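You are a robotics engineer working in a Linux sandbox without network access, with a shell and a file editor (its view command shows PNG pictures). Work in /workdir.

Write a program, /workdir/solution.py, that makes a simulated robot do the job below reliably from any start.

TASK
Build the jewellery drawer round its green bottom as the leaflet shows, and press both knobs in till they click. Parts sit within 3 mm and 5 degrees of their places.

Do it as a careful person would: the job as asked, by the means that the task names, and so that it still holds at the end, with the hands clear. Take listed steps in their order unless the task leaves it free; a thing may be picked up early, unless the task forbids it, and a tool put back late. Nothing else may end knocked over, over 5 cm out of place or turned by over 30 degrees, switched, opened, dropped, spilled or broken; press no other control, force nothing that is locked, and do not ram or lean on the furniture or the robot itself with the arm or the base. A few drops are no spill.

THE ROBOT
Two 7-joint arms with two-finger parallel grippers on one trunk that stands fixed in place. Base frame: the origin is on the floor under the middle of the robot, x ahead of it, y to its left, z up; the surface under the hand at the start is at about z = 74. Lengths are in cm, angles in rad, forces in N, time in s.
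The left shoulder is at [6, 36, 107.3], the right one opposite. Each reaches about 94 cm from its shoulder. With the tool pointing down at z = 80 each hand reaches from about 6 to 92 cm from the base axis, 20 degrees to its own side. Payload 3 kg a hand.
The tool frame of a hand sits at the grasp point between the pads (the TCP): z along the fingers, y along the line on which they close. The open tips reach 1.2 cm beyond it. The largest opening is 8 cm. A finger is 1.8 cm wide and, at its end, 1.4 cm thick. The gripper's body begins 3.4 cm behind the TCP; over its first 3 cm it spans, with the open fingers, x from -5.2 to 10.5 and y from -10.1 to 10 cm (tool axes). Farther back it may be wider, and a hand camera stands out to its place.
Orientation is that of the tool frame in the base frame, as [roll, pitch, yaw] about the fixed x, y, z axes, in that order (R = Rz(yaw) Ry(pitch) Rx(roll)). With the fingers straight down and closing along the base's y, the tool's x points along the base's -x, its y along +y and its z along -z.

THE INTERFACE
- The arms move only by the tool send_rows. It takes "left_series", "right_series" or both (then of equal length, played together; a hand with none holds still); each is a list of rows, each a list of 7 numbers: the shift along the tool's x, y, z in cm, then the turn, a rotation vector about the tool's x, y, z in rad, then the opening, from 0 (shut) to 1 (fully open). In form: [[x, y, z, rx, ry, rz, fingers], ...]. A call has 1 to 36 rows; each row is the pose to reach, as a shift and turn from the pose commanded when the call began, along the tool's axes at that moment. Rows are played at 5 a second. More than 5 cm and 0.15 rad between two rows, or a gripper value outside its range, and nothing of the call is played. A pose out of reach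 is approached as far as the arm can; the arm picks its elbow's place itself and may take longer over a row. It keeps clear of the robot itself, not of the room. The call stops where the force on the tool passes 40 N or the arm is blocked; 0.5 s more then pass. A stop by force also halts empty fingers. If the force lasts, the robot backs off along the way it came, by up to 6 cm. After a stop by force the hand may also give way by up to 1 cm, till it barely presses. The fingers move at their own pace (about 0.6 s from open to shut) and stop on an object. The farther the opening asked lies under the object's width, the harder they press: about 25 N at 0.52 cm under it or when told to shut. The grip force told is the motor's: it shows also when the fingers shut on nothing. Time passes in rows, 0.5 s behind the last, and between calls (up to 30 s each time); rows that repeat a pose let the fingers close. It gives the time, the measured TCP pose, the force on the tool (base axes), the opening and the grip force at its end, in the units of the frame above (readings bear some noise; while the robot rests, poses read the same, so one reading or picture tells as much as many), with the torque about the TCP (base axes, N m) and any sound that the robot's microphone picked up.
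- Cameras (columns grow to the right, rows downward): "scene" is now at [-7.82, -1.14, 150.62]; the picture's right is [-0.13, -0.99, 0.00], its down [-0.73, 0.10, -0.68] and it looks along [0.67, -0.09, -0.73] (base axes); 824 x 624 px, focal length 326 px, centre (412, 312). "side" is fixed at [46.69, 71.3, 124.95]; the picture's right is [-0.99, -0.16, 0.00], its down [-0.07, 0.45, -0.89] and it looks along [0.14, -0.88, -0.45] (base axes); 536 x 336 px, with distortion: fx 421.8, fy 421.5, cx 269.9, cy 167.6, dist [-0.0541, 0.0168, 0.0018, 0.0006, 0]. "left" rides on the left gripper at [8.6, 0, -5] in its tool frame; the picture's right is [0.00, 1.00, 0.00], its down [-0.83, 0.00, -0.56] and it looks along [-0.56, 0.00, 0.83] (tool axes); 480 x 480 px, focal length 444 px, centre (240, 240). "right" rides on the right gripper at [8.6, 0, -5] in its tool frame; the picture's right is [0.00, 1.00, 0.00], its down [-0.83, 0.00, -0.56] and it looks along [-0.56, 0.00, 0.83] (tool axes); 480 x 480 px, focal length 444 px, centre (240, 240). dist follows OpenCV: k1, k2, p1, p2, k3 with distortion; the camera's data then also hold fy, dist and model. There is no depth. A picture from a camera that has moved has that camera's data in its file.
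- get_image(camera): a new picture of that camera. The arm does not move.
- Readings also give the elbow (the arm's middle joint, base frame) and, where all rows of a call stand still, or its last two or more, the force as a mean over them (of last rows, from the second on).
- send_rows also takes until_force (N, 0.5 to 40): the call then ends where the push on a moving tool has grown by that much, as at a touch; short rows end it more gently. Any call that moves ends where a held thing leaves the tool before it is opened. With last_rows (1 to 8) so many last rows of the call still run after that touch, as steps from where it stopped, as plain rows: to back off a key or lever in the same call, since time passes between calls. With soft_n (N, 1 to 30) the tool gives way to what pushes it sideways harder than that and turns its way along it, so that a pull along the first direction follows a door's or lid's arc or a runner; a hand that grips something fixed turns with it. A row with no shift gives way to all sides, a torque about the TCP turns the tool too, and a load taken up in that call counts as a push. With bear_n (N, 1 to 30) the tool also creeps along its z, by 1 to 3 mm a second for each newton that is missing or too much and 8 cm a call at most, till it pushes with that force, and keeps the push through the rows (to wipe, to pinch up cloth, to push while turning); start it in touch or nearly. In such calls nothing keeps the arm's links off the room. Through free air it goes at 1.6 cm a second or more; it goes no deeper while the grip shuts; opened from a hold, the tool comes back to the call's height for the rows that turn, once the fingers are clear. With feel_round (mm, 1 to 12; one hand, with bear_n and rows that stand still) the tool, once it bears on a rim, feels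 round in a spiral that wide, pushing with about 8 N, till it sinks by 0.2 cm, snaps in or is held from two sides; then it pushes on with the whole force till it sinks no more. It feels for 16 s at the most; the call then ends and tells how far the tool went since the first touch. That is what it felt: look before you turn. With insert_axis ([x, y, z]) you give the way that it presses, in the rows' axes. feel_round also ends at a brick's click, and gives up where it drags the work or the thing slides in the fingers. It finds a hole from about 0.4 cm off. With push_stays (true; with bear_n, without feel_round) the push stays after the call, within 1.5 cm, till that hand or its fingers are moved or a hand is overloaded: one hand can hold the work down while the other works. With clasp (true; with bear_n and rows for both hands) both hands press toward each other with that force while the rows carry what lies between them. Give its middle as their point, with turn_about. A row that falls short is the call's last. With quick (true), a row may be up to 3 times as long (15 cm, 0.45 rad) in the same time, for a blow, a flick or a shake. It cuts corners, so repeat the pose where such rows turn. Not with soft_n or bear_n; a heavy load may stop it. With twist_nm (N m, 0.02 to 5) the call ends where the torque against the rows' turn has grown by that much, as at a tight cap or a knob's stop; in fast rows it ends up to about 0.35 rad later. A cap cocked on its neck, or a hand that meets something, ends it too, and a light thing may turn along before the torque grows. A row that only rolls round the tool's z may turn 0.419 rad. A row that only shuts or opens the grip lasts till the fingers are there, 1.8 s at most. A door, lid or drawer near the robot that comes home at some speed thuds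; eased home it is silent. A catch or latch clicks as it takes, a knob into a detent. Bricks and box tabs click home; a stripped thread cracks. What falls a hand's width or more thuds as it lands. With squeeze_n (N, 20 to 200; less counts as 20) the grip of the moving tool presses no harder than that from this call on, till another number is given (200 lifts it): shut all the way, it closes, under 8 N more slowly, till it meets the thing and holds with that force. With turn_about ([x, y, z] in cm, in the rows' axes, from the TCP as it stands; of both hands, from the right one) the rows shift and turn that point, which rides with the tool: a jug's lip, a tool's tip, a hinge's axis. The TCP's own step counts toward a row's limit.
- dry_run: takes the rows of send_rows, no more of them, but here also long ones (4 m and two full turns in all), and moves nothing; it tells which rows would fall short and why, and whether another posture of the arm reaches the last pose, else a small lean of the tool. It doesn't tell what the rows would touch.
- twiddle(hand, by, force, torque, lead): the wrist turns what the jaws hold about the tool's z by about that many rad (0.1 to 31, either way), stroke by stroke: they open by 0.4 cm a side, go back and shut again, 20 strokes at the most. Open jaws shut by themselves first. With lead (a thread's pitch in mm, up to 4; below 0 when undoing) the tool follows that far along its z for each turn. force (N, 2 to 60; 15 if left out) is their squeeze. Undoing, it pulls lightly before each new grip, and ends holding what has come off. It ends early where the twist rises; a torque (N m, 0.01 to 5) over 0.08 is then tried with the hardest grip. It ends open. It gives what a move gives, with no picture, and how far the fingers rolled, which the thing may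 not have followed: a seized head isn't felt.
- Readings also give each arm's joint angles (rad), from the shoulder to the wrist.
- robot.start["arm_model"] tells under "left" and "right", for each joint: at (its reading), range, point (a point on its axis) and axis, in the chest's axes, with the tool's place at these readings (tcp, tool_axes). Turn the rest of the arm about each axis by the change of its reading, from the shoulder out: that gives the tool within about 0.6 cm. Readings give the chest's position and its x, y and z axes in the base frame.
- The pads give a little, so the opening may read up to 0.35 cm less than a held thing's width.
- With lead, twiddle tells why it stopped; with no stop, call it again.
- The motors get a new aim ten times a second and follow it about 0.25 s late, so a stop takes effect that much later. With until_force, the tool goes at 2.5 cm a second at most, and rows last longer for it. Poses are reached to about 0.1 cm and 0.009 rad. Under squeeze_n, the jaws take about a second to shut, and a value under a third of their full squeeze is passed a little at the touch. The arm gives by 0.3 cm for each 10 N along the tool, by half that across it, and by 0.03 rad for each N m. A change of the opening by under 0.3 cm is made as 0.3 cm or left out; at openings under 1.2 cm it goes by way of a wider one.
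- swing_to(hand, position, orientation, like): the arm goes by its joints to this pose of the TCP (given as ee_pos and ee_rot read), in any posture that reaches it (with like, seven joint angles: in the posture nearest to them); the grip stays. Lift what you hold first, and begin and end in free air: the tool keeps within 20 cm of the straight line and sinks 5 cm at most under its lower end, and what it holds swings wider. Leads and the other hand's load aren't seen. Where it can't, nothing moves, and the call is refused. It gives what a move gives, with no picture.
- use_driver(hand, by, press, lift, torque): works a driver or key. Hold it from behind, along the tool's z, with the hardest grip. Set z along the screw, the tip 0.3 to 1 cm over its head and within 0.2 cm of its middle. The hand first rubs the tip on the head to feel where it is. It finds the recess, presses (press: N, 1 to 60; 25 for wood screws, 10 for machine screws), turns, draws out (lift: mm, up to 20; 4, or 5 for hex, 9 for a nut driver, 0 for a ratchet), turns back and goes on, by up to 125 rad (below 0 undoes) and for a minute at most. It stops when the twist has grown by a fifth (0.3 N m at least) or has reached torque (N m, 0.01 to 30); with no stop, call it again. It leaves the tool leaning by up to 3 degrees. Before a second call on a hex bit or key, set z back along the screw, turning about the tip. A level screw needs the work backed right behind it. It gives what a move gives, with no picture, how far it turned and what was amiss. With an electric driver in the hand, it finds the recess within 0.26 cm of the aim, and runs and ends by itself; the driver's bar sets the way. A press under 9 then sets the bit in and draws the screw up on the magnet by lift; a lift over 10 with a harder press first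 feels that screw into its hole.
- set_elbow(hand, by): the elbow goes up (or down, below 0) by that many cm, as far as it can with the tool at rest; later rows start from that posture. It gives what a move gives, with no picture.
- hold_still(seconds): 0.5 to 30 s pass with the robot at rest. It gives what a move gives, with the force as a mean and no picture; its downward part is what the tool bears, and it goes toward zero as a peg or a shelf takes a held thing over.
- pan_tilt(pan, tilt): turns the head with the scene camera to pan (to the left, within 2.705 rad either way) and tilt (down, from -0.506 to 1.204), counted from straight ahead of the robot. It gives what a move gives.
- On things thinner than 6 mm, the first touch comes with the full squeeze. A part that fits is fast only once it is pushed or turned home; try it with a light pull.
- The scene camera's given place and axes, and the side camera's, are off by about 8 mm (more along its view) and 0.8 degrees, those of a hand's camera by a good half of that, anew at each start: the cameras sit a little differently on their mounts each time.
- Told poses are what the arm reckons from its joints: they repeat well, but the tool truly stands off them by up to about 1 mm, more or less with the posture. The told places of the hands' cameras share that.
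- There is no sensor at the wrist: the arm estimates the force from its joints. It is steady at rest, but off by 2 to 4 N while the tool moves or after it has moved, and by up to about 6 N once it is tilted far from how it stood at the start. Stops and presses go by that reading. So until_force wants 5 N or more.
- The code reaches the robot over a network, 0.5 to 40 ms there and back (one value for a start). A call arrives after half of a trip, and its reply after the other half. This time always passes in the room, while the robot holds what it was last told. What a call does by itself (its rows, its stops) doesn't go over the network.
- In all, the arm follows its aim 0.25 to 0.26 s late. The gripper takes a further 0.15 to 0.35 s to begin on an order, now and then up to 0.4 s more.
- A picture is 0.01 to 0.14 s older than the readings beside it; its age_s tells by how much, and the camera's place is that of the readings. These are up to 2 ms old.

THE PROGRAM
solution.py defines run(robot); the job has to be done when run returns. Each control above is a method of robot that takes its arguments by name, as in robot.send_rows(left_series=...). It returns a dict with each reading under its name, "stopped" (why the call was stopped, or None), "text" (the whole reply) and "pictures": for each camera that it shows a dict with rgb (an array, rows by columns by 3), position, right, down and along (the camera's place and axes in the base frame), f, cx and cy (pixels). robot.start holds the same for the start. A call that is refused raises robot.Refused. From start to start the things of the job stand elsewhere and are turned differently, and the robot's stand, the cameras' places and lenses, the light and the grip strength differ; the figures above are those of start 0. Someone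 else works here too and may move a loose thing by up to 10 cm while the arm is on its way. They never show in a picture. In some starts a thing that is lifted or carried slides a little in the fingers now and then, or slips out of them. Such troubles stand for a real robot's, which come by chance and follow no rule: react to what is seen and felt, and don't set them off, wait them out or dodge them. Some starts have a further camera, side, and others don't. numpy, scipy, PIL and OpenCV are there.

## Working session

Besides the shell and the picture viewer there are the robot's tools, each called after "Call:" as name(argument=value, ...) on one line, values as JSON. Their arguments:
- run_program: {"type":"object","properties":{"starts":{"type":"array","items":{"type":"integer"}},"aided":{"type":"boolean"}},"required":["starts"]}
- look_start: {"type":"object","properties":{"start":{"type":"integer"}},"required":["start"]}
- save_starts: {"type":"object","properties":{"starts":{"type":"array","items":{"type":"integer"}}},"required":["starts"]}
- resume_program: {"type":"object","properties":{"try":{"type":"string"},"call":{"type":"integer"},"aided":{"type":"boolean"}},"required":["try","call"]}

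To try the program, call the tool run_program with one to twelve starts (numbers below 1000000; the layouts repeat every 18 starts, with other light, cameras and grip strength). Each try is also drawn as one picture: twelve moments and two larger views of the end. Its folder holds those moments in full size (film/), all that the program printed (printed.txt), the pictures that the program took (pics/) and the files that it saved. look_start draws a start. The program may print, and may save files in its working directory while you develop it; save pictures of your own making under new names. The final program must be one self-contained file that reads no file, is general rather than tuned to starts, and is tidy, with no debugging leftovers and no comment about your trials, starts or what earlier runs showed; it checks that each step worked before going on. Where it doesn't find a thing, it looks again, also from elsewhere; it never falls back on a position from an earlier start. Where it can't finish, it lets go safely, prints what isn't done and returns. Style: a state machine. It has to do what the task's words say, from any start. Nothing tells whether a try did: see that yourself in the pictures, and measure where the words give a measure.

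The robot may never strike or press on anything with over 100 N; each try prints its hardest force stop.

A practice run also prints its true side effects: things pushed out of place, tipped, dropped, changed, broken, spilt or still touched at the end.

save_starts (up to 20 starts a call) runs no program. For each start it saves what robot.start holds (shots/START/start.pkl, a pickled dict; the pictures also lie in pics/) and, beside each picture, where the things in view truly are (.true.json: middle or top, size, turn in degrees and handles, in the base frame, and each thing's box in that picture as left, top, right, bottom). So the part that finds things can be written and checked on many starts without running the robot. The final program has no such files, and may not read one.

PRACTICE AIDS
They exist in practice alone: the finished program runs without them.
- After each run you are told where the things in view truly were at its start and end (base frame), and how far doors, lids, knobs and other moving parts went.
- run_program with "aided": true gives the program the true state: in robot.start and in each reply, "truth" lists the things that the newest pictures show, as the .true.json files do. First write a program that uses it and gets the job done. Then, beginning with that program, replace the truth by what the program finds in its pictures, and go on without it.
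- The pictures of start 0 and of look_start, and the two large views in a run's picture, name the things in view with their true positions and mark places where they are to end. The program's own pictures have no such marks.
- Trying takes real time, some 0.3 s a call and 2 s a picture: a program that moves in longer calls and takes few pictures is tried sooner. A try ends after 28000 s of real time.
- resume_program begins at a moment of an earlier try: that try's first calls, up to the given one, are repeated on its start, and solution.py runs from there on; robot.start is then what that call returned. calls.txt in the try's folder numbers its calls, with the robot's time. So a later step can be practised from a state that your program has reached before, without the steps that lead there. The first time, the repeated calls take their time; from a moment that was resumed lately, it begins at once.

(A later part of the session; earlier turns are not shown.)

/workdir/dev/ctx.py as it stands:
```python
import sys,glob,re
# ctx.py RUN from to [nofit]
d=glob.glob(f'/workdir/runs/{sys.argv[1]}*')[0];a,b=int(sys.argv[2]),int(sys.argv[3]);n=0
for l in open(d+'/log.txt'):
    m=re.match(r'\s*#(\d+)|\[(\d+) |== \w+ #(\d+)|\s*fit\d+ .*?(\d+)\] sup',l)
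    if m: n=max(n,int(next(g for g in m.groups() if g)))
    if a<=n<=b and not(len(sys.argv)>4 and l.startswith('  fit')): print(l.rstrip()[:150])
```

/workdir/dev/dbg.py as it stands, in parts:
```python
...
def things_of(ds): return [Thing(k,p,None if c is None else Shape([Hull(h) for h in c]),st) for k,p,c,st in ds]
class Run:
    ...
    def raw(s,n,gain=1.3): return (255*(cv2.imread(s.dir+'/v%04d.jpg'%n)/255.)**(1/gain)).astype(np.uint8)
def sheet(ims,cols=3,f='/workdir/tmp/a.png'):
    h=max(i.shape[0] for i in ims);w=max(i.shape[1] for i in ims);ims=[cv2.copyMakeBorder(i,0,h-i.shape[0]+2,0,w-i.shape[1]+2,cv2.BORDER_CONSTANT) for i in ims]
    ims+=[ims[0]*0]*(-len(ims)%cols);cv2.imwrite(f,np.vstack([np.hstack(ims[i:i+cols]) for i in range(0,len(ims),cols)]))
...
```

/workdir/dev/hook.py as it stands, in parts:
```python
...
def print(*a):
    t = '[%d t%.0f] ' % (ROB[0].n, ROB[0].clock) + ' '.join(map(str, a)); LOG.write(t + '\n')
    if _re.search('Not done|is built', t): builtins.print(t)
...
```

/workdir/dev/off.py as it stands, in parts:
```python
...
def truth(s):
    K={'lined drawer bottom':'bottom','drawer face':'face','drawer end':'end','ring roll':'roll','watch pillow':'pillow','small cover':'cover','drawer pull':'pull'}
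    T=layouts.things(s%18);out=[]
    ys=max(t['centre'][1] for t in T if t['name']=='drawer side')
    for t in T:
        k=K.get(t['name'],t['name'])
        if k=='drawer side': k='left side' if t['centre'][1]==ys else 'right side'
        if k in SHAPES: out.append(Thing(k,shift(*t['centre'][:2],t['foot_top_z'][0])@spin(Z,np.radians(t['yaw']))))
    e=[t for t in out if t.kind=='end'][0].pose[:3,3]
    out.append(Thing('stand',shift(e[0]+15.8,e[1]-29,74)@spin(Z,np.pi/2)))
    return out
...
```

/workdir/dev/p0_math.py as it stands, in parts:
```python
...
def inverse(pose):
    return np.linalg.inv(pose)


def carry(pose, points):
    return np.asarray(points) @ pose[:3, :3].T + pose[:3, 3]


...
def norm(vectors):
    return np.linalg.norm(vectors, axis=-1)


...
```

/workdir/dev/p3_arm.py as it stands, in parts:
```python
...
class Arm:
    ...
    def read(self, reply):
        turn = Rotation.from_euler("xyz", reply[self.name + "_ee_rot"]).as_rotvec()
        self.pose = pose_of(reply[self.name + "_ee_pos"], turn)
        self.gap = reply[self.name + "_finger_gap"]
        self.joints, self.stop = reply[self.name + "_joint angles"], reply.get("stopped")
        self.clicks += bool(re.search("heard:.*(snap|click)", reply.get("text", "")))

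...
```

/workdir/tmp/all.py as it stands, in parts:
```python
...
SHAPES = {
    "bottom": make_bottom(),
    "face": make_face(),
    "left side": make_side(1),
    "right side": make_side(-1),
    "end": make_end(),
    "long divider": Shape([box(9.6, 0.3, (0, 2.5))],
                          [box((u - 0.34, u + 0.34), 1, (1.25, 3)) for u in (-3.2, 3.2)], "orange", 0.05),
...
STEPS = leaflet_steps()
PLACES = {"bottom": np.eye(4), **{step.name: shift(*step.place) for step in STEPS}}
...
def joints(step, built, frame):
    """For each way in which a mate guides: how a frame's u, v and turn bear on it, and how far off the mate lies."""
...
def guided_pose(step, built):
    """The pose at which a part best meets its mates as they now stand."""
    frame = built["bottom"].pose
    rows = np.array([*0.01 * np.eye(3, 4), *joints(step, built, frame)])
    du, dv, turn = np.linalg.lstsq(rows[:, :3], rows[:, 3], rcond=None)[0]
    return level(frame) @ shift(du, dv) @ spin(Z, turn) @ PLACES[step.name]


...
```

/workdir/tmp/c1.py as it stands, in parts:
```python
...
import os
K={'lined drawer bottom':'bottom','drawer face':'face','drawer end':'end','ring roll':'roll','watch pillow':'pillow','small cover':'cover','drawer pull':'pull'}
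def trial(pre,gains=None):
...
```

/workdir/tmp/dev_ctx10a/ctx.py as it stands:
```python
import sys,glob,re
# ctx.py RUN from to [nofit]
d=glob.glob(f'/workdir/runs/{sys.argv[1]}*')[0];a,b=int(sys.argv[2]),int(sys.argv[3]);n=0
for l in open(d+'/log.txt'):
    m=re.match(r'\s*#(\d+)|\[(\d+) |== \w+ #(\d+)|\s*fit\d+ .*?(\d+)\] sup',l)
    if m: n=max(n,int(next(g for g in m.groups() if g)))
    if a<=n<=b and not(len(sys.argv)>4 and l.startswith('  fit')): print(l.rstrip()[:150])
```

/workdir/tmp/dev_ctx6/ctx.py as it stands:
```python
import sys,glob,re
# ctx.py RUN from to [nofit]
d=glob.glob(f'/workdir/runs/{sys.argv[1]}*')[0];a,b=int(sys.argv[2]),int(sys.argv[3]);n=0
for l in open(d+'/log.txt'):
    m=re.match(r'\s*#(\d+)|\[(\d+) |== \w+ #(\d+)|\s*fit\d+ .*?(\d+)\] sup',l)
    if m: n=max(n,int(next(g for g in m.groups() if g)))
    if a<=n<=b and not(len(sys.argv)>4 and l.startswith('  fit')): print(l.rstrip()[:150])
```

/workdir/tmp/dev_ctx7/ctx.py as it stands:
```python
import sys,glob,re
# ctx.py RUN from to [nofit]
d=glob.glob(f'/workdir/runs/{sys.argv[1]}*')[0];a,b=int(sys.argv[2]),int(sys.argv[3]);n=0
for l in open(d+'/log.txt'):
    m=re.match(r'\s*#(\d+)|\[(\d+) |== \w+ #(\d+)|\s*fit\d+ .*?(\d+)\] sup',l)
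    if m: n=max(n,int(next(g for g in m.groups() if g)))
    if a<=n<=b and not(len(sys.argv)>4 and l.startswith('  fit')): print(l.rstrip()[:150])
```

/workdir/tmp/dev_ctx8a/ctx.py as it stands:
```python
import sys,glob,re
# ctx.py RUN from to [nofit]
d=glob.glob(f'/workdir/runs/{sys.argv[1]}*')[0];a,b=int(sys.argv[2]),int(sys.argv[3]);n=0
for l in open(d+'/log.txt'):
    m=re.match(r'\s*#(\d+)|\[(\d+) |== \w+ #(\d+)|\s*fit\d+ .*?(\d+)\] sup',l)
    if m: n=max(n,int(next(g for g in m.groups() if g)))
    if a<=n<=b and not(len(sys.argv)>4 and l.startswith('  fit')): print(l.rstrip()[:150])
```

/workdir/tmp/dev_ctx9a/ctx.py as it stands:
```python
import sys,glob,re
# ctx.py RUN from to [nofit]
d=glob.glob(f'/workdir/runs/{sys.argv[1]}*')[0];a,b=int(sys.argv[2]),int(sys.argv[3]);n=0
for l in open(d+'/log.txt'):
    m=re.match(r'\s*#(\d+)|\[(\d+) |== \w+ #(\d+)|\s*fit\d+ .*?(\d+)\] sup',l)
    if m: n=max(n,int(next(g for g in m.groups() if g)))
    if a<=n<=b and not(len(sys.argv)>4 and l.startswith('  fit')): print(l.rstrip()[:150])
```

```bash
cd /workdir && export OMP_NUM_THREADS=1 OPENBLAS_NUM_THREADS=1 && cat tmp/e2.py; grep -n "def make_side" -A22 dev/p1_shapes.py;  grep -n "def make_end" -A14 dev/p1_shapes.py; grep -n "def dovetail" -A12 dev/p1_shapes.py; python3 dev/ctx.py 031_start5013 225 290 nofit | cut -c1-170
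```

```text
exec(open('/workdir/dev/dbg.py').read())
import os,re
for d in sorted(glob.glob('/workdir/runs/02[3567]_*')):
    if not os.path.exists(d+'/debug.pkl'): continue
    R=Run(os.path.basename(d))
    al=[k for k,f in enumerate(R.F) if f['state']=='align' and len(f['things'])==4]
    if not al: continue
    log=open(d+'/log.txt').read();c=len(re.findall('the end is caught',log))
    f=R.F[al[0]];T=things_of(f['things']);b=dict(zip(['bottom','face','left side','right side'],T))
    seat=guided_pose(STEPS[3],b);n=f['views'][-1];L=inverse(R.V[n]['tool'])@f['loads'][-1][0][1]
    hand=R.V[n]['hand'];out=[]
    vs=[m for m in sorted(R.V) if m>n][:3]
    for m in vs[:2]:
        P=inverse(seat)@R.V[m]['tool']@L;p=carry(P,[[-9.6,0,0],[9.6,0,0]]);p=p[np.argsort(p[:,0])]
        out.append('h%.1f u%5.2f vl%5.2f vr%5.2f dz%5.2f roll%6.3f'%(P[2,3],P[0,3],p[0,1],p[1,1],p[1,2]-p[0,2],P[1,2]))
    tl=''
    if c:
        m=int(re.search(r'\[(\d+) t\d+\] the end is caught',log)[1]);t=[t for t in R.V[m]['truth'] if t['name']=='drawer end'][0]
        ff=[x for x in R.F if x['state']=='align' and len(x['things'])==4][1];P=inverse(seat)@ff['loads'][-1][0][1];p=carry(P,[[-9.6,0,0],[9.6,0,0]]);p=p[np.argsort(p[:,0])]
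        ff2=inverse(R.V[ff['views'][-1]]['tool'])@ff['loads'][-1][0][1];P=inverse(seat)@R.V[m]['tool']@ff2;p=carry(P,[[-9.6,0,0],[9.6,0,0]]);p=p[np.argsort(p[:,0])]
        tl='C'*c+' tilt %d z %.1f hl %.2f hr %.2f'%(t['tilt'],t['centre'][2]-76.5,p[0,2],p[1,2])
    print(os.path.basename(d)[1:].replace('_start','_'),hand[0],seat[:2,3].round(0),' | '.join(out),tl,flush=True)
188:def make_side(inward):
189-    turn = inward * np.pi / 2
190-    cuts = [box((0.1 * inward, inward), (-7.0, 5.62), (-1, 0.55)),
191-            facing(dovetail(0.64, 0.88, 0.52, high=5.02), 0.5 * inward, 5.7, turn)]
192-    cuts += [facing(cut, 0.5 * inward, -0.7, turn) for cut in GROOVE]
193-    tail = facing(dovetail(0.6, 0.96, 0.75), 0, -6.55, np.pi)
194-    return Shape([box(0.5, (-6.55, 7.3), (0, 5)), tail], cuts, "wood", 0.06)
195-
196-
197-def make_end():
198-    cuts = [box(9.3, (-1, -0.1), (-1, 0.55))]
199-    cuts += [facing(cut, u, -0.5, 0) for u in (-3.2, 3.2) for cut in GROOVE]
200-    tails = [facing(dovetail(0.6, 0.86, 0.55), 9.25 * side, 0, -side * np.pi / 2) for side in (-1, 1)]
201-    return Shape([box(9.25, 0.5, (0, 5))] + tails, cuts, "wood", 0.06)
202-
203-
204-def make_roll():
205-    arch = [(0.9 * np.cos(a), 1.8 + 0.9 * np.sin(a)) for a in np.linspace(0, np.pi, 9)]
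206-    section = arch + [(-0.9, 0), (0.9, 0)]
207-    return Shape([Hull([(x, y, z) for x in (-2.85, 2.85) for y, z in section])], colour="red")
208-
209-
210-def make_pillow():
197:def make_end():
198-    cuts = [box(9.3, (-1, -0.1), (-1, 0.55))]
199-    cuts += [facing(cut, u, -0.5, 0) for u in (-3.2, 3.2) for cut in GROOVE]
200-    tails = [facing(dovetail(0.6, 0.86, 0.55), 9.25 * side, 0, -side * np.pi / 2) for side in (-1, 1)]
201-    return Shape([box(9.25, 0.5, (0, 5))] + tails, cuts, "wood", 0.06)
202-
203-
204-def make_roll():
205-    arch = [(0.9 * np.cos(a), 1.8 + 0.9 * np.sin(a)) for a in np.linspace(0, np.pi, 9)]
206-    section = arch + [(-0.9, 0), (0.9, 0)]
207-    return Shape([Hull([(x, y, z) for x in (-2.85, 2.85) for y, z in section])], colour="red")
208-
209-
210-def make_pillow():
211-    rounded = [(ring(0.7 * np.cos(a), 0.6, 1.75), 2.95 + 0.7 * np.sin(a)) for a in (0, 0.45, 0.9, 1.35)]
77:def dovetail(neck, wide, depth, low=0.8, high=5.0):
78-    """A tapered dovetail with its neck at y = 0, widening toward +y."""
79-    def outline(less):
80-        return [(s * (w - less) / 2, y) for s in (-1, 1)
81-                for w, y in ((neck - (wide - neck) * 0.04 / depth, -0.04), (wide, depth))]
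82-    return loft((outline(0.22), low), (outline(0.0), high))
83-
84-
85-def facing(hull, x, y, angle):
86-    return hull.moved(shift(x, y) @ spin(Z, angle))
87-
88-
89-class Shape:
  #225 t311 r n8  p[51.4  -9.65 94.07] F[ 1. -3.  1.] gap7.98
  FLAW face: off [-0.01  0.01  0.  ] turned -0.002 support 0.68 free 0.68 rise 0.05 proud None
  FLAW left side: off [ 0.04  0.08 -0.  ] turned -0.003 support 0.72 free 0.73 rise -0.02 proud None
  FLAW right side: off [-0.02  0.05  0.  ] turned -0.001 support 0.71 free 0.71 rise 0.03 proud None
== plan #226
== pick #227 ('end', 'right', 'end', 'lean 0.00', 'width 1.0 open 2.4', '')
  #228 t317 r n21  p[ 36.23 -11.98  87.67] F[ 1. -1.  2.] gap7.98
  #230 t320 r n8  p[ 36.29 -12.05  81.9 ] F[-0. -2. -2.] gap2.38
  #232 t321 r n3  p[ 36.2  -12.03  80.9 ] F[ 3. -2.  0.] gap2.38
  #233 t323 r n9 until=8 p[ 36.28 -12.07  78.63] F[ 2. -2.  2.] gap2.38
  #234 t325 r n6 squee=60 p[ 36.28 -12.06  78.66] F[ 0. -1.  4.] gap0.94
  #236 t327 r n4  p[ 36.3  -12.06  79.87] F[ 2. -2.  0.] gap0.94
== approach #236
  #237 t328 r n4  p[ 36.24 -12.08  85.17] F[ 2. -3. -2.] gap0.94
  #238 t331 r n11  p[ 62.06 -13.24  88.32] F[-0. -2. -0.] gap0.94
[239 t331] the end has moved 0.80 cm in the fingers
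== align #239
  #240 t334 r n7  p[ 62.02 -12.9   84.39] F[ 0. -3.  1.] gap0.94
  #242 t335 r n2  p[ 62.07 -12.87  83.93] F[ 0. -2. -1.] gap0.94
  #243 t336 r n2  p[ 62.06 -12.88  83.93] F[ 0. -2. -1.] gap0.94
== lower #243
  #244 t338 r n6 until=7 p[ 62.06 -12.88  83.11] F[-0. -2.  0.] gap0.94
  #246 t339 r n6 until=7 p[ 62.08 -12.86  82.77] F[-1. -3. -0.] gap0.94 stopped in row 5: TOUCH
== back_out #247
[247 t339] the end is caught 4.22 cm over its seat
  #248 t340 r n4  p[ 62.03 -12.92  84.19] F[ 0. -1. -3.] gap0.94
== align #248
  #249 t342 r n3  p[ 62.   -12.91  84.43] F[ 0. -0. -1.] gap0.94
  #251 t343 r n2  p[ 62.   -12.89  83.97] F[ 0. -0.  0.] gap0.94
  #252 t344 r n2  p[ 62.   -12.89  83.97] F[ 0. -0.  0.] gap0.94
  #253 t345 r n2  p[ 61.99 -12.89  83.95] F[ 0. -1. -1.] gap0.94
  #254 t346 r n2  p[ 62.05 -12.81  83.91] F[ 1. -1.  1.] gap0.94
  #255 t346 r n2  p[ 62.05 -12.81  83.91] F[ 1. -1.  1.] gap0.94
== lower #255
  #256 t348 r n6 until=7 p[ 62.   -12.95  83.1 ] F[ 2. -1. -2.] gap0.94
  #258 t350 r n6 until=7 p[ 62.02 -12.82  82.66] F[-1. -4.  0.] gap0.94 stopped in row 5: TOUCH
== back_out #259
[259 t350] the end is caught 4.10 cm over its seat
  #260 t351 r n4  p[ 62.02 -12.81  84.24] F[-1. -2. -1.] gap0.94
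== align #260
  #261 t352 r n3  p[ 62.01 -12.88  84.43] F[ 0. -2. -2.] gap0.94
  #263 t354 r n2  p[ 61.98 -12.86  83.97] F[-0. -1. -2.] gap0.94
  #264 t354 r n2  p[ 61.98 -12.97  83.96] F[ 2. -0. -1.] gap0.94
  #265 t355 r n2  p[ 62.   -12.87  83.94] F[ 1. -1. -2.] gap0.94
  #266 t356 r n2  p[ 62.   -12.87  83.94] F[ 1. -1. -2.] gap0.94
  #267 t357 r n2  p[ 62.   -12.87  83.93] F[-1.  1. -1.] gap0.94
== lower #267
  #268 t359 r n6 until=7 p[ 61.93 -12.93  83.11] F[-0. -1.  1.] gap0.94
  #270 t361 r n6 until=7 p[ 61.96 -12.9   82.34] F[ 2. -1.  2.] gap0.94
  #272 t363 r n6 until=7 p[ 61.99 -12.99  81.62] F[-2. -2.  6.] gap0.98
[273 t363] the end has moved 0.78 cm in the fingers
== back_out #273
[273 t363] the end is caught 3.03 cm over its seat
  #274 t365 r n7  p[ 61.93 -12.94  84.1 ] F[ 2. -1. -2.] gap0.98
== align #274
  #275 t366 r n4  p[ 61.92 -12.95  84.44] F[ 0. -3.  0.] gap0.98
  #277 t367 r n2  p[ 61.9  -12.95  84.02] F[ 1. -1.  0.] gap0.98
  #278 t368 r n2  p[ 61.9  -12.95  84.02] F[ 1. -1.  0.] gap0.98
  #279 t369 r n2  p[ 62.04 -12.97  83.94] F[ 0. -0. -1.] gap0.98
  #280 t370 r n2  p[ 61.92 -12.95  83.93] F[ 1. -2.  0.] gap0.98
  #281 t371 r n2  p[ 61.92 -12.95  83.92] F[ 1. -2.  0.] gap0.98
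== lower #281
  #282 t373 r n6 until=7 p[ 62.   -12.93  83.15] F[-1. -2. -2.] gap0.98
  #284 t374 r n6 until=7 p[ 61.99 -12.9   82.27] F[ 2. -2. -1.] gap0.98
  #286 t376 r n6 until=7 p[ 61.96 -12.93  81.48] F[ 0. -3.  2.] gap0.98
  #288 t378 r n6 until=7 p[ 61.96 -12.95  80.63] F[-0. -3. -1.] gap0.98
  #290 t380 r n6 until=7 p[ 62.01 -12.92  79.81] F[ 2. -2.  1.] gap0.98
```

```bash
cd /workdir && export OMP_NUM_THREADS=1 OPENBLAS_NUM_THREADS=1 && cat > tmp/e3.py <<'E'
exec(open('/workdir/dev/dbg.py').read())
import os,re
for d in sorted(glob.glob('/workdir/runs/02[3567]_*')+glob.glob('/workdir/runs/03*')):
    if not os.path.exists(d+'/debug.pkl'): continue
    R=Run(os.path.basename(d))
    al=[k for k,f in enumerate(R.F) if f['state']=='align' and len(f['things'])==4]
    if not al: continue
    log=open(d+'/log.txt').read();c=len(re.findall('the end is caught',log))
    f=R.F[al[0]];T=things_of(f['things']);b=dict(zip(['bottom','face','left side','right side'],T))
    seat=guided_pose(STEPS[3],b);n=f['views'][-1];L=inverse(R.V[n]['tool'])@f['loads'][-1][0][1]
    hand=R.V[n]['hand'];sl=[(int(a),float(x)) for a,x in re.findall(r'\[(\d+) t\d+\] the end has moved (\S+)',log)]
    sl=[x for a,x in sl if a<=n]
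    t=[t for t in R.V[n]['truth'] if t['name']=='drawer end']
    P=R.V[n]['tool']@L;mid=carry(P,SHAPES['end'].middle)
    e=(mid-t[0]['centre'])@seat[:3,:3] if t else 0
    gap=[x[3] for x in joints(STEPS[3],b,seat@inverse(PLACES['end'])) if x[0]]
    print(os.path.basename(d)[1:].replace('_start','_'),hand[0],'C'*c,'slide',sl,'L',L[:3,3].round(2),'err',np.round(e,2),'gap %.2f'%(gap[1]-gap[0]),flush=True)
E
python3 tmp/e3.py
```

```text
23_49 l  slide [] L [ 0.14 -0.02  4.39] err [-0.08 -0.01  0.04] gap -0.03
23_50 l  slide [] L [0.05 0.01 4.43] err [-0.1   0.02  0.  ] gap 0.08
23_51 r C slide [] L [0.03 0.   4.41] err [ 0.03  0.02 -0.02] gap -0.08
23_52 r C slide [] L [0.11 0.   4.4 ] err [0.16 0.01 0.  ] gap 0.03
23_53 l  slide [] L [ 0.14 -0.04  4.38] err [-0.07 -0.01  0.02] gap -0.02
23_54 r  slide [0.45] L [ 0.01 -0.01  4.7 ] err [ 0.   -0.03  0.03] gap -0.06
23_55 l  slide [] L [ 0.08 -0.    4.4 ] err [-0.06 -0.01 -0.  ] gap -0.00
23_57 r  slide [] L [ 0.11 -0.01  4.42] err [0.14 0.03 0.05] gap -0.03
23_60 r  slide [] L [ 0.04 -0.01  4.44] err [-0.02  0.01 -0.02] gap -0.01
23_62 r C slide [] L [ 0.19 -0.    4.54] err [0.16 0.03 0.06] gap 0.00
25_56 r  slide [] L [0.1  0.04 4.56] err [ 0.08  0.04 -0.03] gap 0.05
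25_58 l  slide [] L [0.07 0.02 4.41] err [-0.05  0.03  0.03] gap 0.03
25_59 l  slide [] L [ 0.08 -0.    4.4 ] err [-0.06  0.03  0.  ] gap 0.01
25_61 r  slide [] L [ 0.11 -0.01  4.5 ] err [ 0.04 -0.   -0.02] gap -0.10
25_63 l  slide [] L [ 0.04 -0.01  4.38] err [-0.13  0.06 -0.04] gap -0.04
25_64 l  slide [] L [ 0.11 -0.02  4.39] err [-0.17  0.03 -0.02] gap 0.02
25_65 r  slide [] L [0.03 0.02 4.43] err [ 0.06 -0.04  0.02] gap 0.03
25_66 l  slide [] L [ 0.09 -0.    4.37] err [-0.13  0.02 -0.05] gap -0.02
25_67 l  slide [] L [-0.01  0.    4.38] err [-0.17 -0.03 -0.06] gap 0.04
25_68 l  slide [] L [0.05 0.02 4.42] err [-0.15  0.08 -0.04] gap 0.01
25_70 r  slide [] L [0.06 0.02 4.36] err [ 0.06  0.01 -0.01] gap -0.04
26_69 r  slide [] L [-0.04 -0.01  4.39] err [ 0.15 -0.03  0.06] gap 0.06
26_71 l  slide [] L [0.09 0.01 4.36] err [-0.09 -0.02 -0.  ] gap -0.08
26_72 r  slide [] L [ 0.06 -0.01  4.35] err [ 0.05  0.03 -0.05] gap -0.01
26_73 l  slide [] L [0.12 0.04 4.49] err [-0.13  0.02 -0.02] gap 0.01
26_74 r C slide [] L [ 0.07 -0.02  4.44] err [ 0.15  0.03 -0.01] gap -0.02
26_75 r  slide [] L [ 0.11 -0.02  4.4 ] err [0.1  0.04 0.  ] gap -0.04
26_76 l  slide [] L [ 0.1  -0.01  4.38] err [-0.06  0.01  0.03] gap 0.05
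26_77 l  slide [] L [0.06 0.01 4.4 ] err [ 0.01  0.03 -0.02] gap -0.07
26_78 r  slide [] L [-0.02  0.01  4.3 ] err [0.09 0.06 0.01] gap 0.01
26_79 r  slide [] L [ 0.01 -0.01  4.42] err [ 0.09  0.07 -0.03] gap 0.02
26_80 r CCCCCC slide [] L [0.28 0.06 4.46] err [ 0.26 -0.03 -0.01] gap -0.01
26_81 r  slide [] L [0.02 0.03 4.48] err [ 0.13 -0.    0.  ] gap -0.03
27_82 l  slide [] L [ 0.02 -0.01  4.37] err [ 0.05 -0.   -0.06] gap -0.03
27_83 r  slide [] L [-0.01  0.02  4.26] err [ 0.02 -0.07 -0.  ] gap 0.09
27_84 l  slide [] L [0.07 0.05 4.39] err [-0.02  0.09  0.06] gap 0.05
27_85 l  slide [] L [0.01 0.   4.47] err [ 0.09  0.07 -0.  ] gap -0.00
27_86 l  slide [] L [-0.01 -0.    4.4 ] err [-0.   -0.03 -0.  ] gap -0.01
27_87 r  slide [] L [-0.08  0.03  4.34] err [ 0.12 -0.04  0.03] gap -0.02
27_88 r CCCCC slide [0.83] L [0.21 0.   5.02] err [0.2  0.01 0.  ] gap 0.01
27_89 l  slide [] L [-0.01 -0.    4.37] err [-0.04 -0.03  0.05] gap -0.03
27_90 r  slide [] L [ 0.   -0.02  4.41] err [-0.02  0.07 -0.  ] gap 0.09
27_92 r C slide [0.16] L [0.14 0.02 4.43] err [ 0.13  0.07 -0.06] gap -0.05
27_98 r  slide [] L [-0.02 -0.    4.48] err [-0.04  0.    0.07] gap 0.01
31_100 l  slide [] L [-0.08 -0.03  4.4 ] err [-0.04 -0.02  0.05] gap 0.03
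31_101 r  slide [] L [-0.04 -0.01  4.33] err [0.04 0.07 0.02] gap 0.07
31_102 l  slide [] L [0.03 0.02 4.42] err [-0.11 -0.02 -0.03] gap 0.11
31_103 l  slide [] L [-0.   -0.02  4.45] err [-0.02  0.    0.  ] gap 0.03
31_5001 r  slide [0.66] L [-0.01  0.03  4.88] err [ 0.14 -0.03  0.09] gap 0.09
31_5013 r CCC slide [0.8] L [0.48 0.03 4.54] err [ 0.39  0.01 -0.16] gap 0.07
31_5047 r  slide [] L [-0.03 -0.01  4.41] err [ 0.18  0.02 -0.03] gap 0.02
31_80 r  slide [] L [0.03 0.04 4.38] err [ 0.14 -0.05 -0.04] gap 0.21
31_88 r CCCC slide [0.79] L [0.57 0.04 4.56] err [ 0.5  -0.09 -0.22] gap 0.14
31_90 r  slide [] L [-0.03 -0.    4.4 ] err [-0.03 -0.04 -0.05] gap 0.07
31_96 r  slide [] L [ 0.02 -0.02  4.51] err [ 0.07  0.12 -0.03] gap 0.09
31_99 r  slide [] L [-0.04 -0.03  4.43] err [ 0.06  0.04 -0.02] gap 0.18
```

```bash
cd /workdir && export OMP_NUM_THREADS=1 OPENBLAS_NUM_THREADS=1 && cat > tmp/q.py <<'E'
exec(open('/workdir/dev/dbg.py').read())
R=Run('031_start5013')
sheet([R.raw(n,1.0) for n in (235,239,241,245,247,259)],3)
E
python3 tmp/q.py
```

```text
(no output)
```

View /workdir/tmp/a.png

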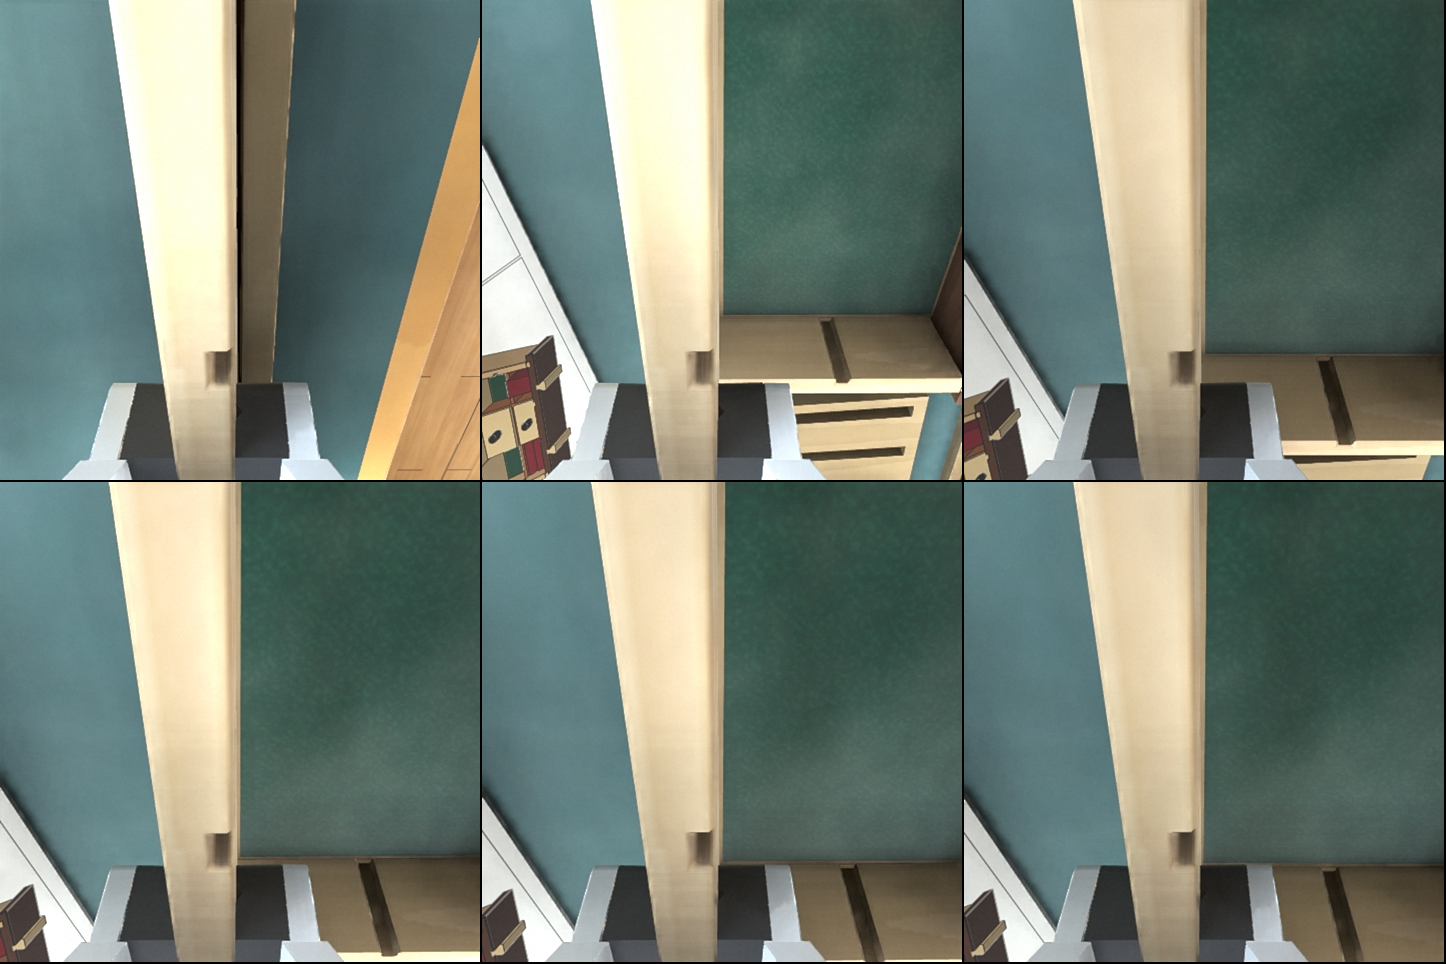

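```bash
cd /workdir && export OMP_NUM_THREADS=1 OPENBLAS_NUM_THREADS=1 && python3 dev/ctx.py 031_start5013 396 470 nofit | cut -c1-150 | tail -42; echo; echo =====102; python3 dev/ctx.py 031_start102 625 686 nofit | grep -v " r n[0-9]*  p.*gap7.9" | cut -c1-150
```

```text
  #421 t562 r n8  p[ 45.98 -38.3  104.53] F[ 1. -4. -0.] gap5.00
  #423 t564 r n6  p[ 60.04 -37.4  104.8 ] F[-1. -2. -1.] gap5.00
  #425 t566 r n5  p[ 69.78 -34.28 105.8 ] F[-1. -3.  1.] gap5.00
  #427 t568 r n8  p[ 66.38 -10.79 105.75] F[ 1. -2.  0.] gap5.00
  #429 t569 r n5  p[ 58.54 -13.94 105.28] F[ 1. -3. -2.] gap5.00
  #431 t571 r n6  p[ 46.   -15.34 104.49] F[ 0. -3. -1.] gap5.00
  #433 t575 r n16  p[ 52.63 -14.13 106.22] F[ 1. -3.  0.] gap5.00
  #435 t578 r n12  p[ 70.84 -17.77 106.62] F[-0. -1. -1.] gap5.00
  #437 t582 r n18  p[ 56.94 -27.38 106.  ] F[ 1. -2. -0.] gap5.00
  #439 t586 r n16  p[ 59.76 -27.2  106.75] F[ 1. -3.  0.] gap5.00
  #441 t588 r n10  p[ 52.01 -49.97 106.08] F[-1. -2. -0.] gap5.00
== plan #441
== check #441
  #444 t595 l n18  p[ 58.43 -10.81  94.46] F[-1. -0. -0.] gap8.01
  #446 t597 l n6  p[ 51.32 -14.96  94.18] F[ 0.  1. -0.] gap8.01
  FLAW face: off [-0.04  0.03 -0.  ] turned 0.002 support 0.72 free 0.72 rise 0.01 proud None
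== plan #447
== pick #448 ('right side', 'left', None, 'lean 0.00', 'width 1.0 open 2.4', '')
  #449 t605 l n34  p[57.43 -2.57 87.18] F[-0. -1. -0.] gap8.01
  #451 t607 l n8  p[57.4  -2.64 81.36] F[-0. -0. -2.] gap2.38
  #453 t608 l n3  p[57.42 -2.63 80.43] F[0. 0. 0.] gap2.38
  #454 t611 l n9 until=8 p[57.4  -2.63 78.28] F[-0. -1. -0.] gap2.38
  #455 t613 l n6 squee=60 p[57.4  -2.63 78.24] F[ 1. -2.  0.] gap1.01
  #457 t614 l n4  p[57.41 -2.61 79.41] F[ 0.  0. -0.] gap0.94
== set_down #457
[458 t614] the right side has moved 1.05 cm in the fingers
  #459 t617 l n5  p[57.42 -2.58 86.05] F[-1. -0. -2.] gap0.94
  #460 t619 l n9  p[63.96 22.04 86.14] F[ 1. -0. -1.] gap0.94
  #461 t621 l n6  p[63.87 22.01 81.26] F[-0. -1. -0.] gap0.94
  #462 t624 l n19 until=6 p[63.95 22.   79.31] F[ 1.  0. -1.] gap0.94 stopped in row 13: TOUCH
  #463 t625 l n8 until=14 p[63.93 22.02 79.31] F[0. 1. 0.] gap0.94 stopped in row 5: TOUCH
[463 t625] set_down: something is in the way of the right side
== put_back #463
== set_down #463
  #465 t628 l n5  p[63.89 21.97 86.04] F[ 1. -0. -2.] gap0.94
  #466 t630 l n9  p[57.5  -2.61 85.97] F[ 0. -0. -1.] gap0.94
  #467 t632 l n6  p[57.48 -2.62 81.19] F[ 0.  0. -0.] gap0.94
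  #468 t635 l n19 until=6 p[57.54 -2.62 79.28] F[-0. -0. -0.] gap0.94 stopped in row 13: TOUCH
  #469 t636 l n8 until=14 p[57.51 -2.62 79.27] F[ 0.  0. -0.] gap0.94 stopped in row 5: TOUCH
[469 t636] set_down: something is in the way of the right side
== put_back #469
== set_down #469

=====102
  #625 t806 r n6 squee=60 p[ 53.48 -34.02  75.66] F[-0. -0.  2.] gap6.50
  #627 t808 r n4  p[ 53.43 -34.02  76.84] F[0. 1. 0.] gap6.50
== approach #627
  #628 t809 r n4  p[ 53.46 -34.05  82.36] F[ 0.  1. -1.] gap6.50
  #629 t813 r n16  p[67.23  3.02 85.68] F[-1. -0. -0.] gap6.50
== align #630
  #631 t815 r n8  p[67.3   2.99 81.58] F[-1. -0.  0.] gap6.50
  #633 t816 r n2  p[67.31  3.   81.1 ] F[-0. -1.  1.] gap6.50
  #634 t817 r n2  p[67.31  3.   81.11] F[-0. -1.  1.] gap6.50
  #635 t818 r n2  p[67.25  3.04 81.09] F[ 0. -0.  0.] gap6.50
  #636 t819 r n2  p[67.22  2.91 81.12] F[ 0.  0. -0.] gap6.50
  #637 t820 r n2  p[67.21  3.02 81.09] F[ 0. -0. -0.] gap6.50
== lower #637
  #638 t822 r n6 until=7 p[67.3   3.   80.18] F[-0. -0.  1.] gap6.50
  #639 t824 r n6 until=7 p[67.4   2.96 79.33] F[-0.  0.  2.] gap6.50
  #640 t826 r n6 until=7 p[67.48  2.99 78.66] F[-1.  0.  1.] gap0.00 stopped in row 6: the held thing left the tool
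[640 t826] lower: the cover has slipped out of the fingers
== plan #640
== search #640
  #644 t827 r n4  p[67.54  2.93 83.73] F[-1. -1.  0.] gap0.00
[659 t848] found the cover at [67.5  2.5 76.9]
== plan #659
== check #659
== plan #665
== pick #666 ('cover', 'right', None, 'lean 0.10', 'width 6.6 open 8.0', 'skew')
  #672 t869 r n9 until=8 p[67.53  2.31 78.14] F[-0.  1.  2.] gap7.94
  #673 t876 r n6 squee=60 p[67.53  2.32 78.16] F[-0.  1.  2.] gap6.65
  #675 t877 r n4  p[67.53  2.36 79.36] F[-0. -0. -0.] gap6.65
== set_down #675
  #677 t879 r n3  p[67.47  2.36 83.03] F[0. 0. 0.] gap6.65
  #678 t882 r n10  p[ 51.88 -19.88  83.02] F[1. 2. 1.] gap6.65
  #679 t884 r n7  p[ 51.87 -19.9   77.9 ] F[-0.  1.  0.] gap6.65
  #680 t886 r n13 until=6 p[ 51.86 -19.91  77.34] F[-1.  1.  2.] gap6.65 stopped in row 5: TOUCH
[680 t886] set_down: something is in the way of the cover
== put_back #680
== set_down #680
  #682 t888 r n4  p[ 51.86 -19.9   82.69] F[ 0.  1. -0.] gap6.65
  #683 t890 r n10  p[67.4   2.48 82.66] F[-1. -1.  1.] gap6.65
  #684 t892 r n5  p[67.39  2.54 80.36] F[2. 0. 4.] gap6.65
  #685 t893 r n13 until=6 p[67.36  2.54 80.29] F[1. 2. 2.] gap6.65 stopped in row 4: TOUCH
[685 t893] set_down: something is in the way of the cover
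== put_back #685
== set_down #685
[686 t893] the cover has moved 0.77 cm in the fingers
```

```bash
cd /workdir && export OMP_NUM_THREADS=1 OPENBLAS_NUM_THREADS=1 && cat > tmp/q.py <<'E'
exec(open('/workdir/dev/dbg.py').read())
R=Run('031_start102')
for n in sorted(R.V):
    if 626<=n<=700: print(n,R.V[n]['state'],*[f"{t['name'][6:9]} {t['centre']} y{t['yaw']} t{t.get('tilt')}" for t in R.V[n]['truth'] if t['name'] in('small cover','short divider') and t['centre'][1]<4])
ks=[n for n in sorted(R.V) if 630<=n<=690]
print(ks)
sheet([R.raw(n,1.0) for n in (632,658,668,674,676,681)],3)
E
python3 tmp/q.py | cut -c1-220; grep -n "def make_cover" -A8 dev/p1_shapes.py
```

```text
626 pick div [64.3, -0.3, 75.7] y-89.0 t0 cov [61.2, 2.9, 76.9] y91.0 t0 cov [53.4, -34.1, 74.5] y141.0 t0
630 approach div [64.3, -0.3, 75.7] y-89.0 t0 cov [61.2, 2.9, 76.9] y91.0 t0 cov [67.1, 3.0, 84.5] y91.0 t0
632 align div [64.3, -0.3, 75.7] y-89.0 t0 cov [61.2, 2.9, 76.9] y91.0 t0 cov [67.2, 3.0, 80.4] y91.0 t0
646 search div [64.3, -0.7, 75.7] y-90.0 t0 cov [61.2, 2.6, 76.9] y90.0 t0 cov [67.4, 2.5, 76.9] y90.0 t0
648 search div [64.3, -0.7, 75.7] y-90.0 t0 cov [61.2, 2.6, 76.9] y90.0 t0 cov [67.4, 2.5, 76.9] y90.0 t0
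650 search div [64.3, -0.7, 75.7] y-90.0 t0 cov [61.2, 2.6, 76.9] y90.0 t0 cov [67.4, 2.5, 76.9] y90.0 t0
655 search div [64.3, -0.7, 75.7] y-90.0 t0 cov [61.2, 2.6, 76.9] y90.0 t0 cov [67.4, 2.5, 76.9] y90.0 t0
657 search div [64.3, -0.7, 75.7] y-90.0 t0 cov [61.2, 2.6, 76.9] y90.0 t0 cov [67.4, 2.5, 76.9] y90.0 t0
659 search div [64.3, -0.7, 75.7] y-90.0 t0 cov [61.2, 2.6, 76.9] y90.0 t0 cov [67.4, 2.5, 76.9] y90.0 t0
663 check div [64.3, -0.7, 75.7] y-90.0 t0 cov [61.2, 2.6, 76.9] y90.0 t0 cov [67.4, 2.5, 76.9] y90.0 t0
665 check div [64.3, -0.7, 75.7] y-90.0 t0 cov [61.2, 2.6, 76.9] y90.0 t0 cov [67.4, 2.5, 76.9] y90.0 t0
668 pick div [64.3, -0.7, 75.7] y-90.0 t0 cov [61.2, 2.6, 76.9] y90.0 t0 cov [67.4, 2.5, 76.9] y90.0 t0
670 pick div [64.3, -0.7, 75.7] y-90.0 t0 cov [61.2, 2.6, 76.9] y90.0 t0 cov [67.4, 2.5, 76.9] y90.0 t0
674 pick div [64.3, -0.6, 75.8] y-90.0 t0 cov [61.2, 2.6, 76.9] y90.0 t0 cov [67.4, 2.5, 76.9] y90.0 t0
676 set_down div [64.3, -0.6, 77.0] y-90.0 t0 cov [61.2, 2.6, 77.5] y90.0 t11 cov [67.4, 2.5, 78.1] y90.0 t0
681 set_down div [48.6, -23.1, 75.3] y-90.0 t6 cov [61.2, 2.7, 75.9] y89.0 t19 cov [51.8, -19.8, 76.1] y90.0 t6
686 set_down div [64.0, -0.6, 78.8] y-89.0 t14 cov [61.1, 2.6, 75.9] y90.0 t19 cov [67.3, 2.6, 79.1] y91.0 t13
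691 set_down div [48.5, -23.0, 76.6] y-89.0 t14 cov [61.1, 2.6, 75.9] y90.0 t19 cov [51.7, -19.8, 76.9] y91.0 t13
696 set_down div [48.5, -23.1, 76.6] y-89.0 t13 cov [61.1, 2.6, 75.9] y90.0 t19 cov [51.7, -19.9, 76.8] y91.0 t13
[630, 632, 646, 648, 650, 655, 657, 659, 663, 665, 668, 670, 674, 676, 681, 686][ WARN:0@0.371] global loadsave.cpp:275 findDecoder imread_('/workdir/runs/031_start102/v0658.jpg'): can't open/read file: check file path/integrity
Traceback (most recent call last):
  File "/workdir/tmp/q.py", line 7, in <module>
    sheet([R.raw(n,1.0) for n in (632,658,668,674,676,681)],3)
           ~~~~~^^^^^^^
  File "<string>", line 17, in raw
TypeError: unsupported operand type(s) for /: 'NoneType' and 'float'
```

View /workdir/tmp/a.png

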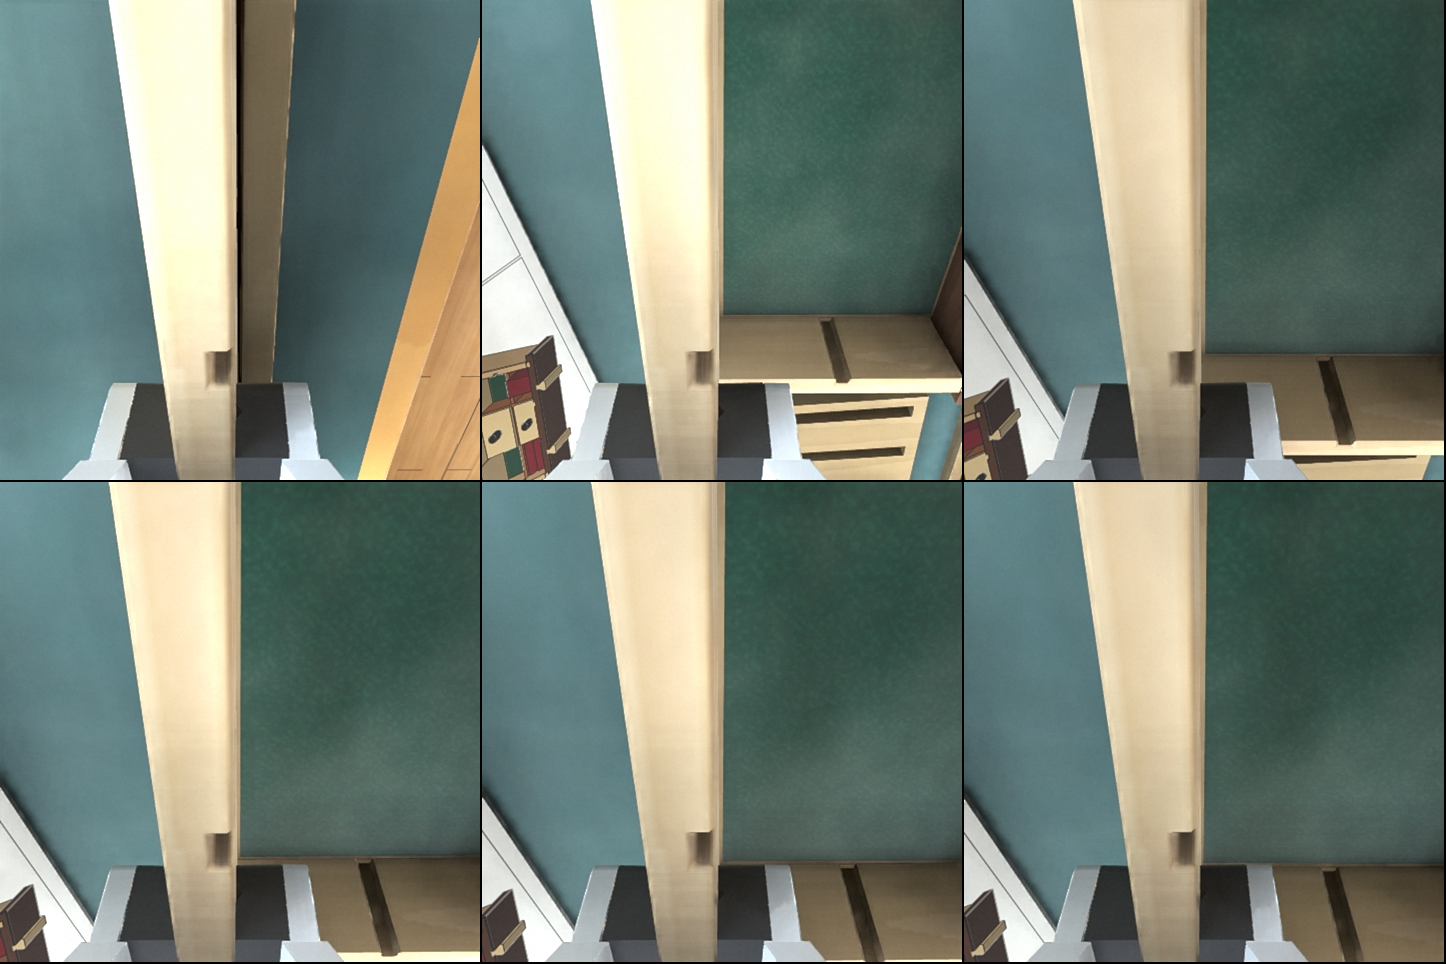

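```bash
cd /workdir && export OMP_NUM_THREADS=1 OPENBLAS_NUM_THREADS=1 && grep -n "stopovers" dev/p*.py; cat > tmp/e4.py <<'E'
exec(open('/workdir/dev/dbg.py').read())
import os,re
N={'face':'drawer face','left side':'drawer side','right side':'drawer side','end':'drawer end','long divider':'long divider','short divider':'short divider'}
out=collections.defaultdict(list);base=collections.defaultdict(list)
for d in sorted(glob.glob('/workdir/runs/02[3567]_*')+glob.glob('/workdir/runs/03*')):
    if not os.path.exists(d+'/debug.pkl'): continue
    R=Run(os.path.basename(d));log=open(d+'/log.txt').read();last=None
    for f in R.F:
        if f['state']=='pick': last=None
        if f['state']!='align' or not f['loads'][-1] or last: continue
        k,P=f['loads'][-1][0][:2];n=f['views'][-1];last=n
        if k not in N: continue
        mid=carry(P,SHAPES[k].middle);T=[t for t in R.V[n]['truth'] if t['name']==N[k] and norm(mid-t['centre'])<2]
        if not T: continue
        ax=R.V[n]['tool'][:3,0];e=(mid-T[0]['centre'])@ax,(mid-T[0]['centre'])[2]
        sl=[float(x) for a,x in re.findall(r'\[(\d+) t\d+\] the %s has moved (\S+)'%k,log) if n-12<int(a)<=n]
        if sl: out[k].append(f"{os.path.basename(d)[1:].replace('_start','_')} s{sl[0]}:{e[0]:.2f},{e[1]:.2f}")
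        else: base[k].append(e)
for k in N: print(k,'base',np.mean(base[k],0).round(2),np.std(base[k],0).round(2),'max',abs(np.array(base[k])).max(0).round(2),'|',*out[k])
E
python3 tmp/e4.py
```

```text
dev/p1_shapes.py:297:    failures are the (arm, grip) pairs that did not work on it, stopovers the spots where it has been put down.
dev/p1_shapes.py:304:    stopovers: list = field(default_factory=list)
dev/p4_plan.py:353:    effort += sum(6 * (norm(spots - spot) < 3) for spot in thing.stopovers)
dev/p5_job.py:640:                thing.stopovers.append(thing.middle[:2])
face base [ 0.02 -0.01] [0.06 0.04] max [0.16 0.1 ] | 25_61 s1.19:-0.05,-0.01 27_83 s1.2:-0.01,0.24
left side base [0.03 0.  ] [0.05 0.04] max [0.16 0.16] | 26_73 s0.32:0.05,-0.00 31_5013 s0.32:-0.07,0.07
right side base [ 0.02 -0.  ] [0.05 0.04] max [0.12 0.13] | 23_53 s0.72:0.04,0.02 25_61 s0.44:-0.03,0.03 26_71 s1.08:0.06,0.13 26_75 s0.61:0.02,0.10 26_81 s0.57:0.01,0.12 31_88 s1.41:0.03,-0.09
end base [ 0.07 -0.01] [0.07 0.05] max [0.26 0.29] | 23_54 s0.45:0.00,0.03 27_88 s0.83:0.20,0.00 27_92 s0.16:0.13,-0.06 31_5001 s0.66:0.15,0.09 31_5013 s0.8:0.40,-0.16 31_88 s0.79:0.51,-0.22
long divider base [0.07 0.01] [0.06 0.04] max [0.18 0.16] | 23_49 s1.01:0.14,0.07 23_54 s0.19:0.09,0.06 25_65 s0.7:0.20,0.34 26_74 s0.21:0.10,0.03 27_98 s0.32:0.10,0.04 31_100 s0.4:0.11,0.03 31_103 s0.44:0.00,0.13
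short divider base [0.02 0.01] [0.08 0.07] max [0.4  0.32] | 23_49 s0.52:-0.03,0.11 23_51 s0.1:-0.03,-0.00 23_57 s0.4:0.06,0.20 26_77 s0.48:-0.02,0.33 27_85 s0.36:0.02,0.19 31_102 s0.55:0.01,0.19
```

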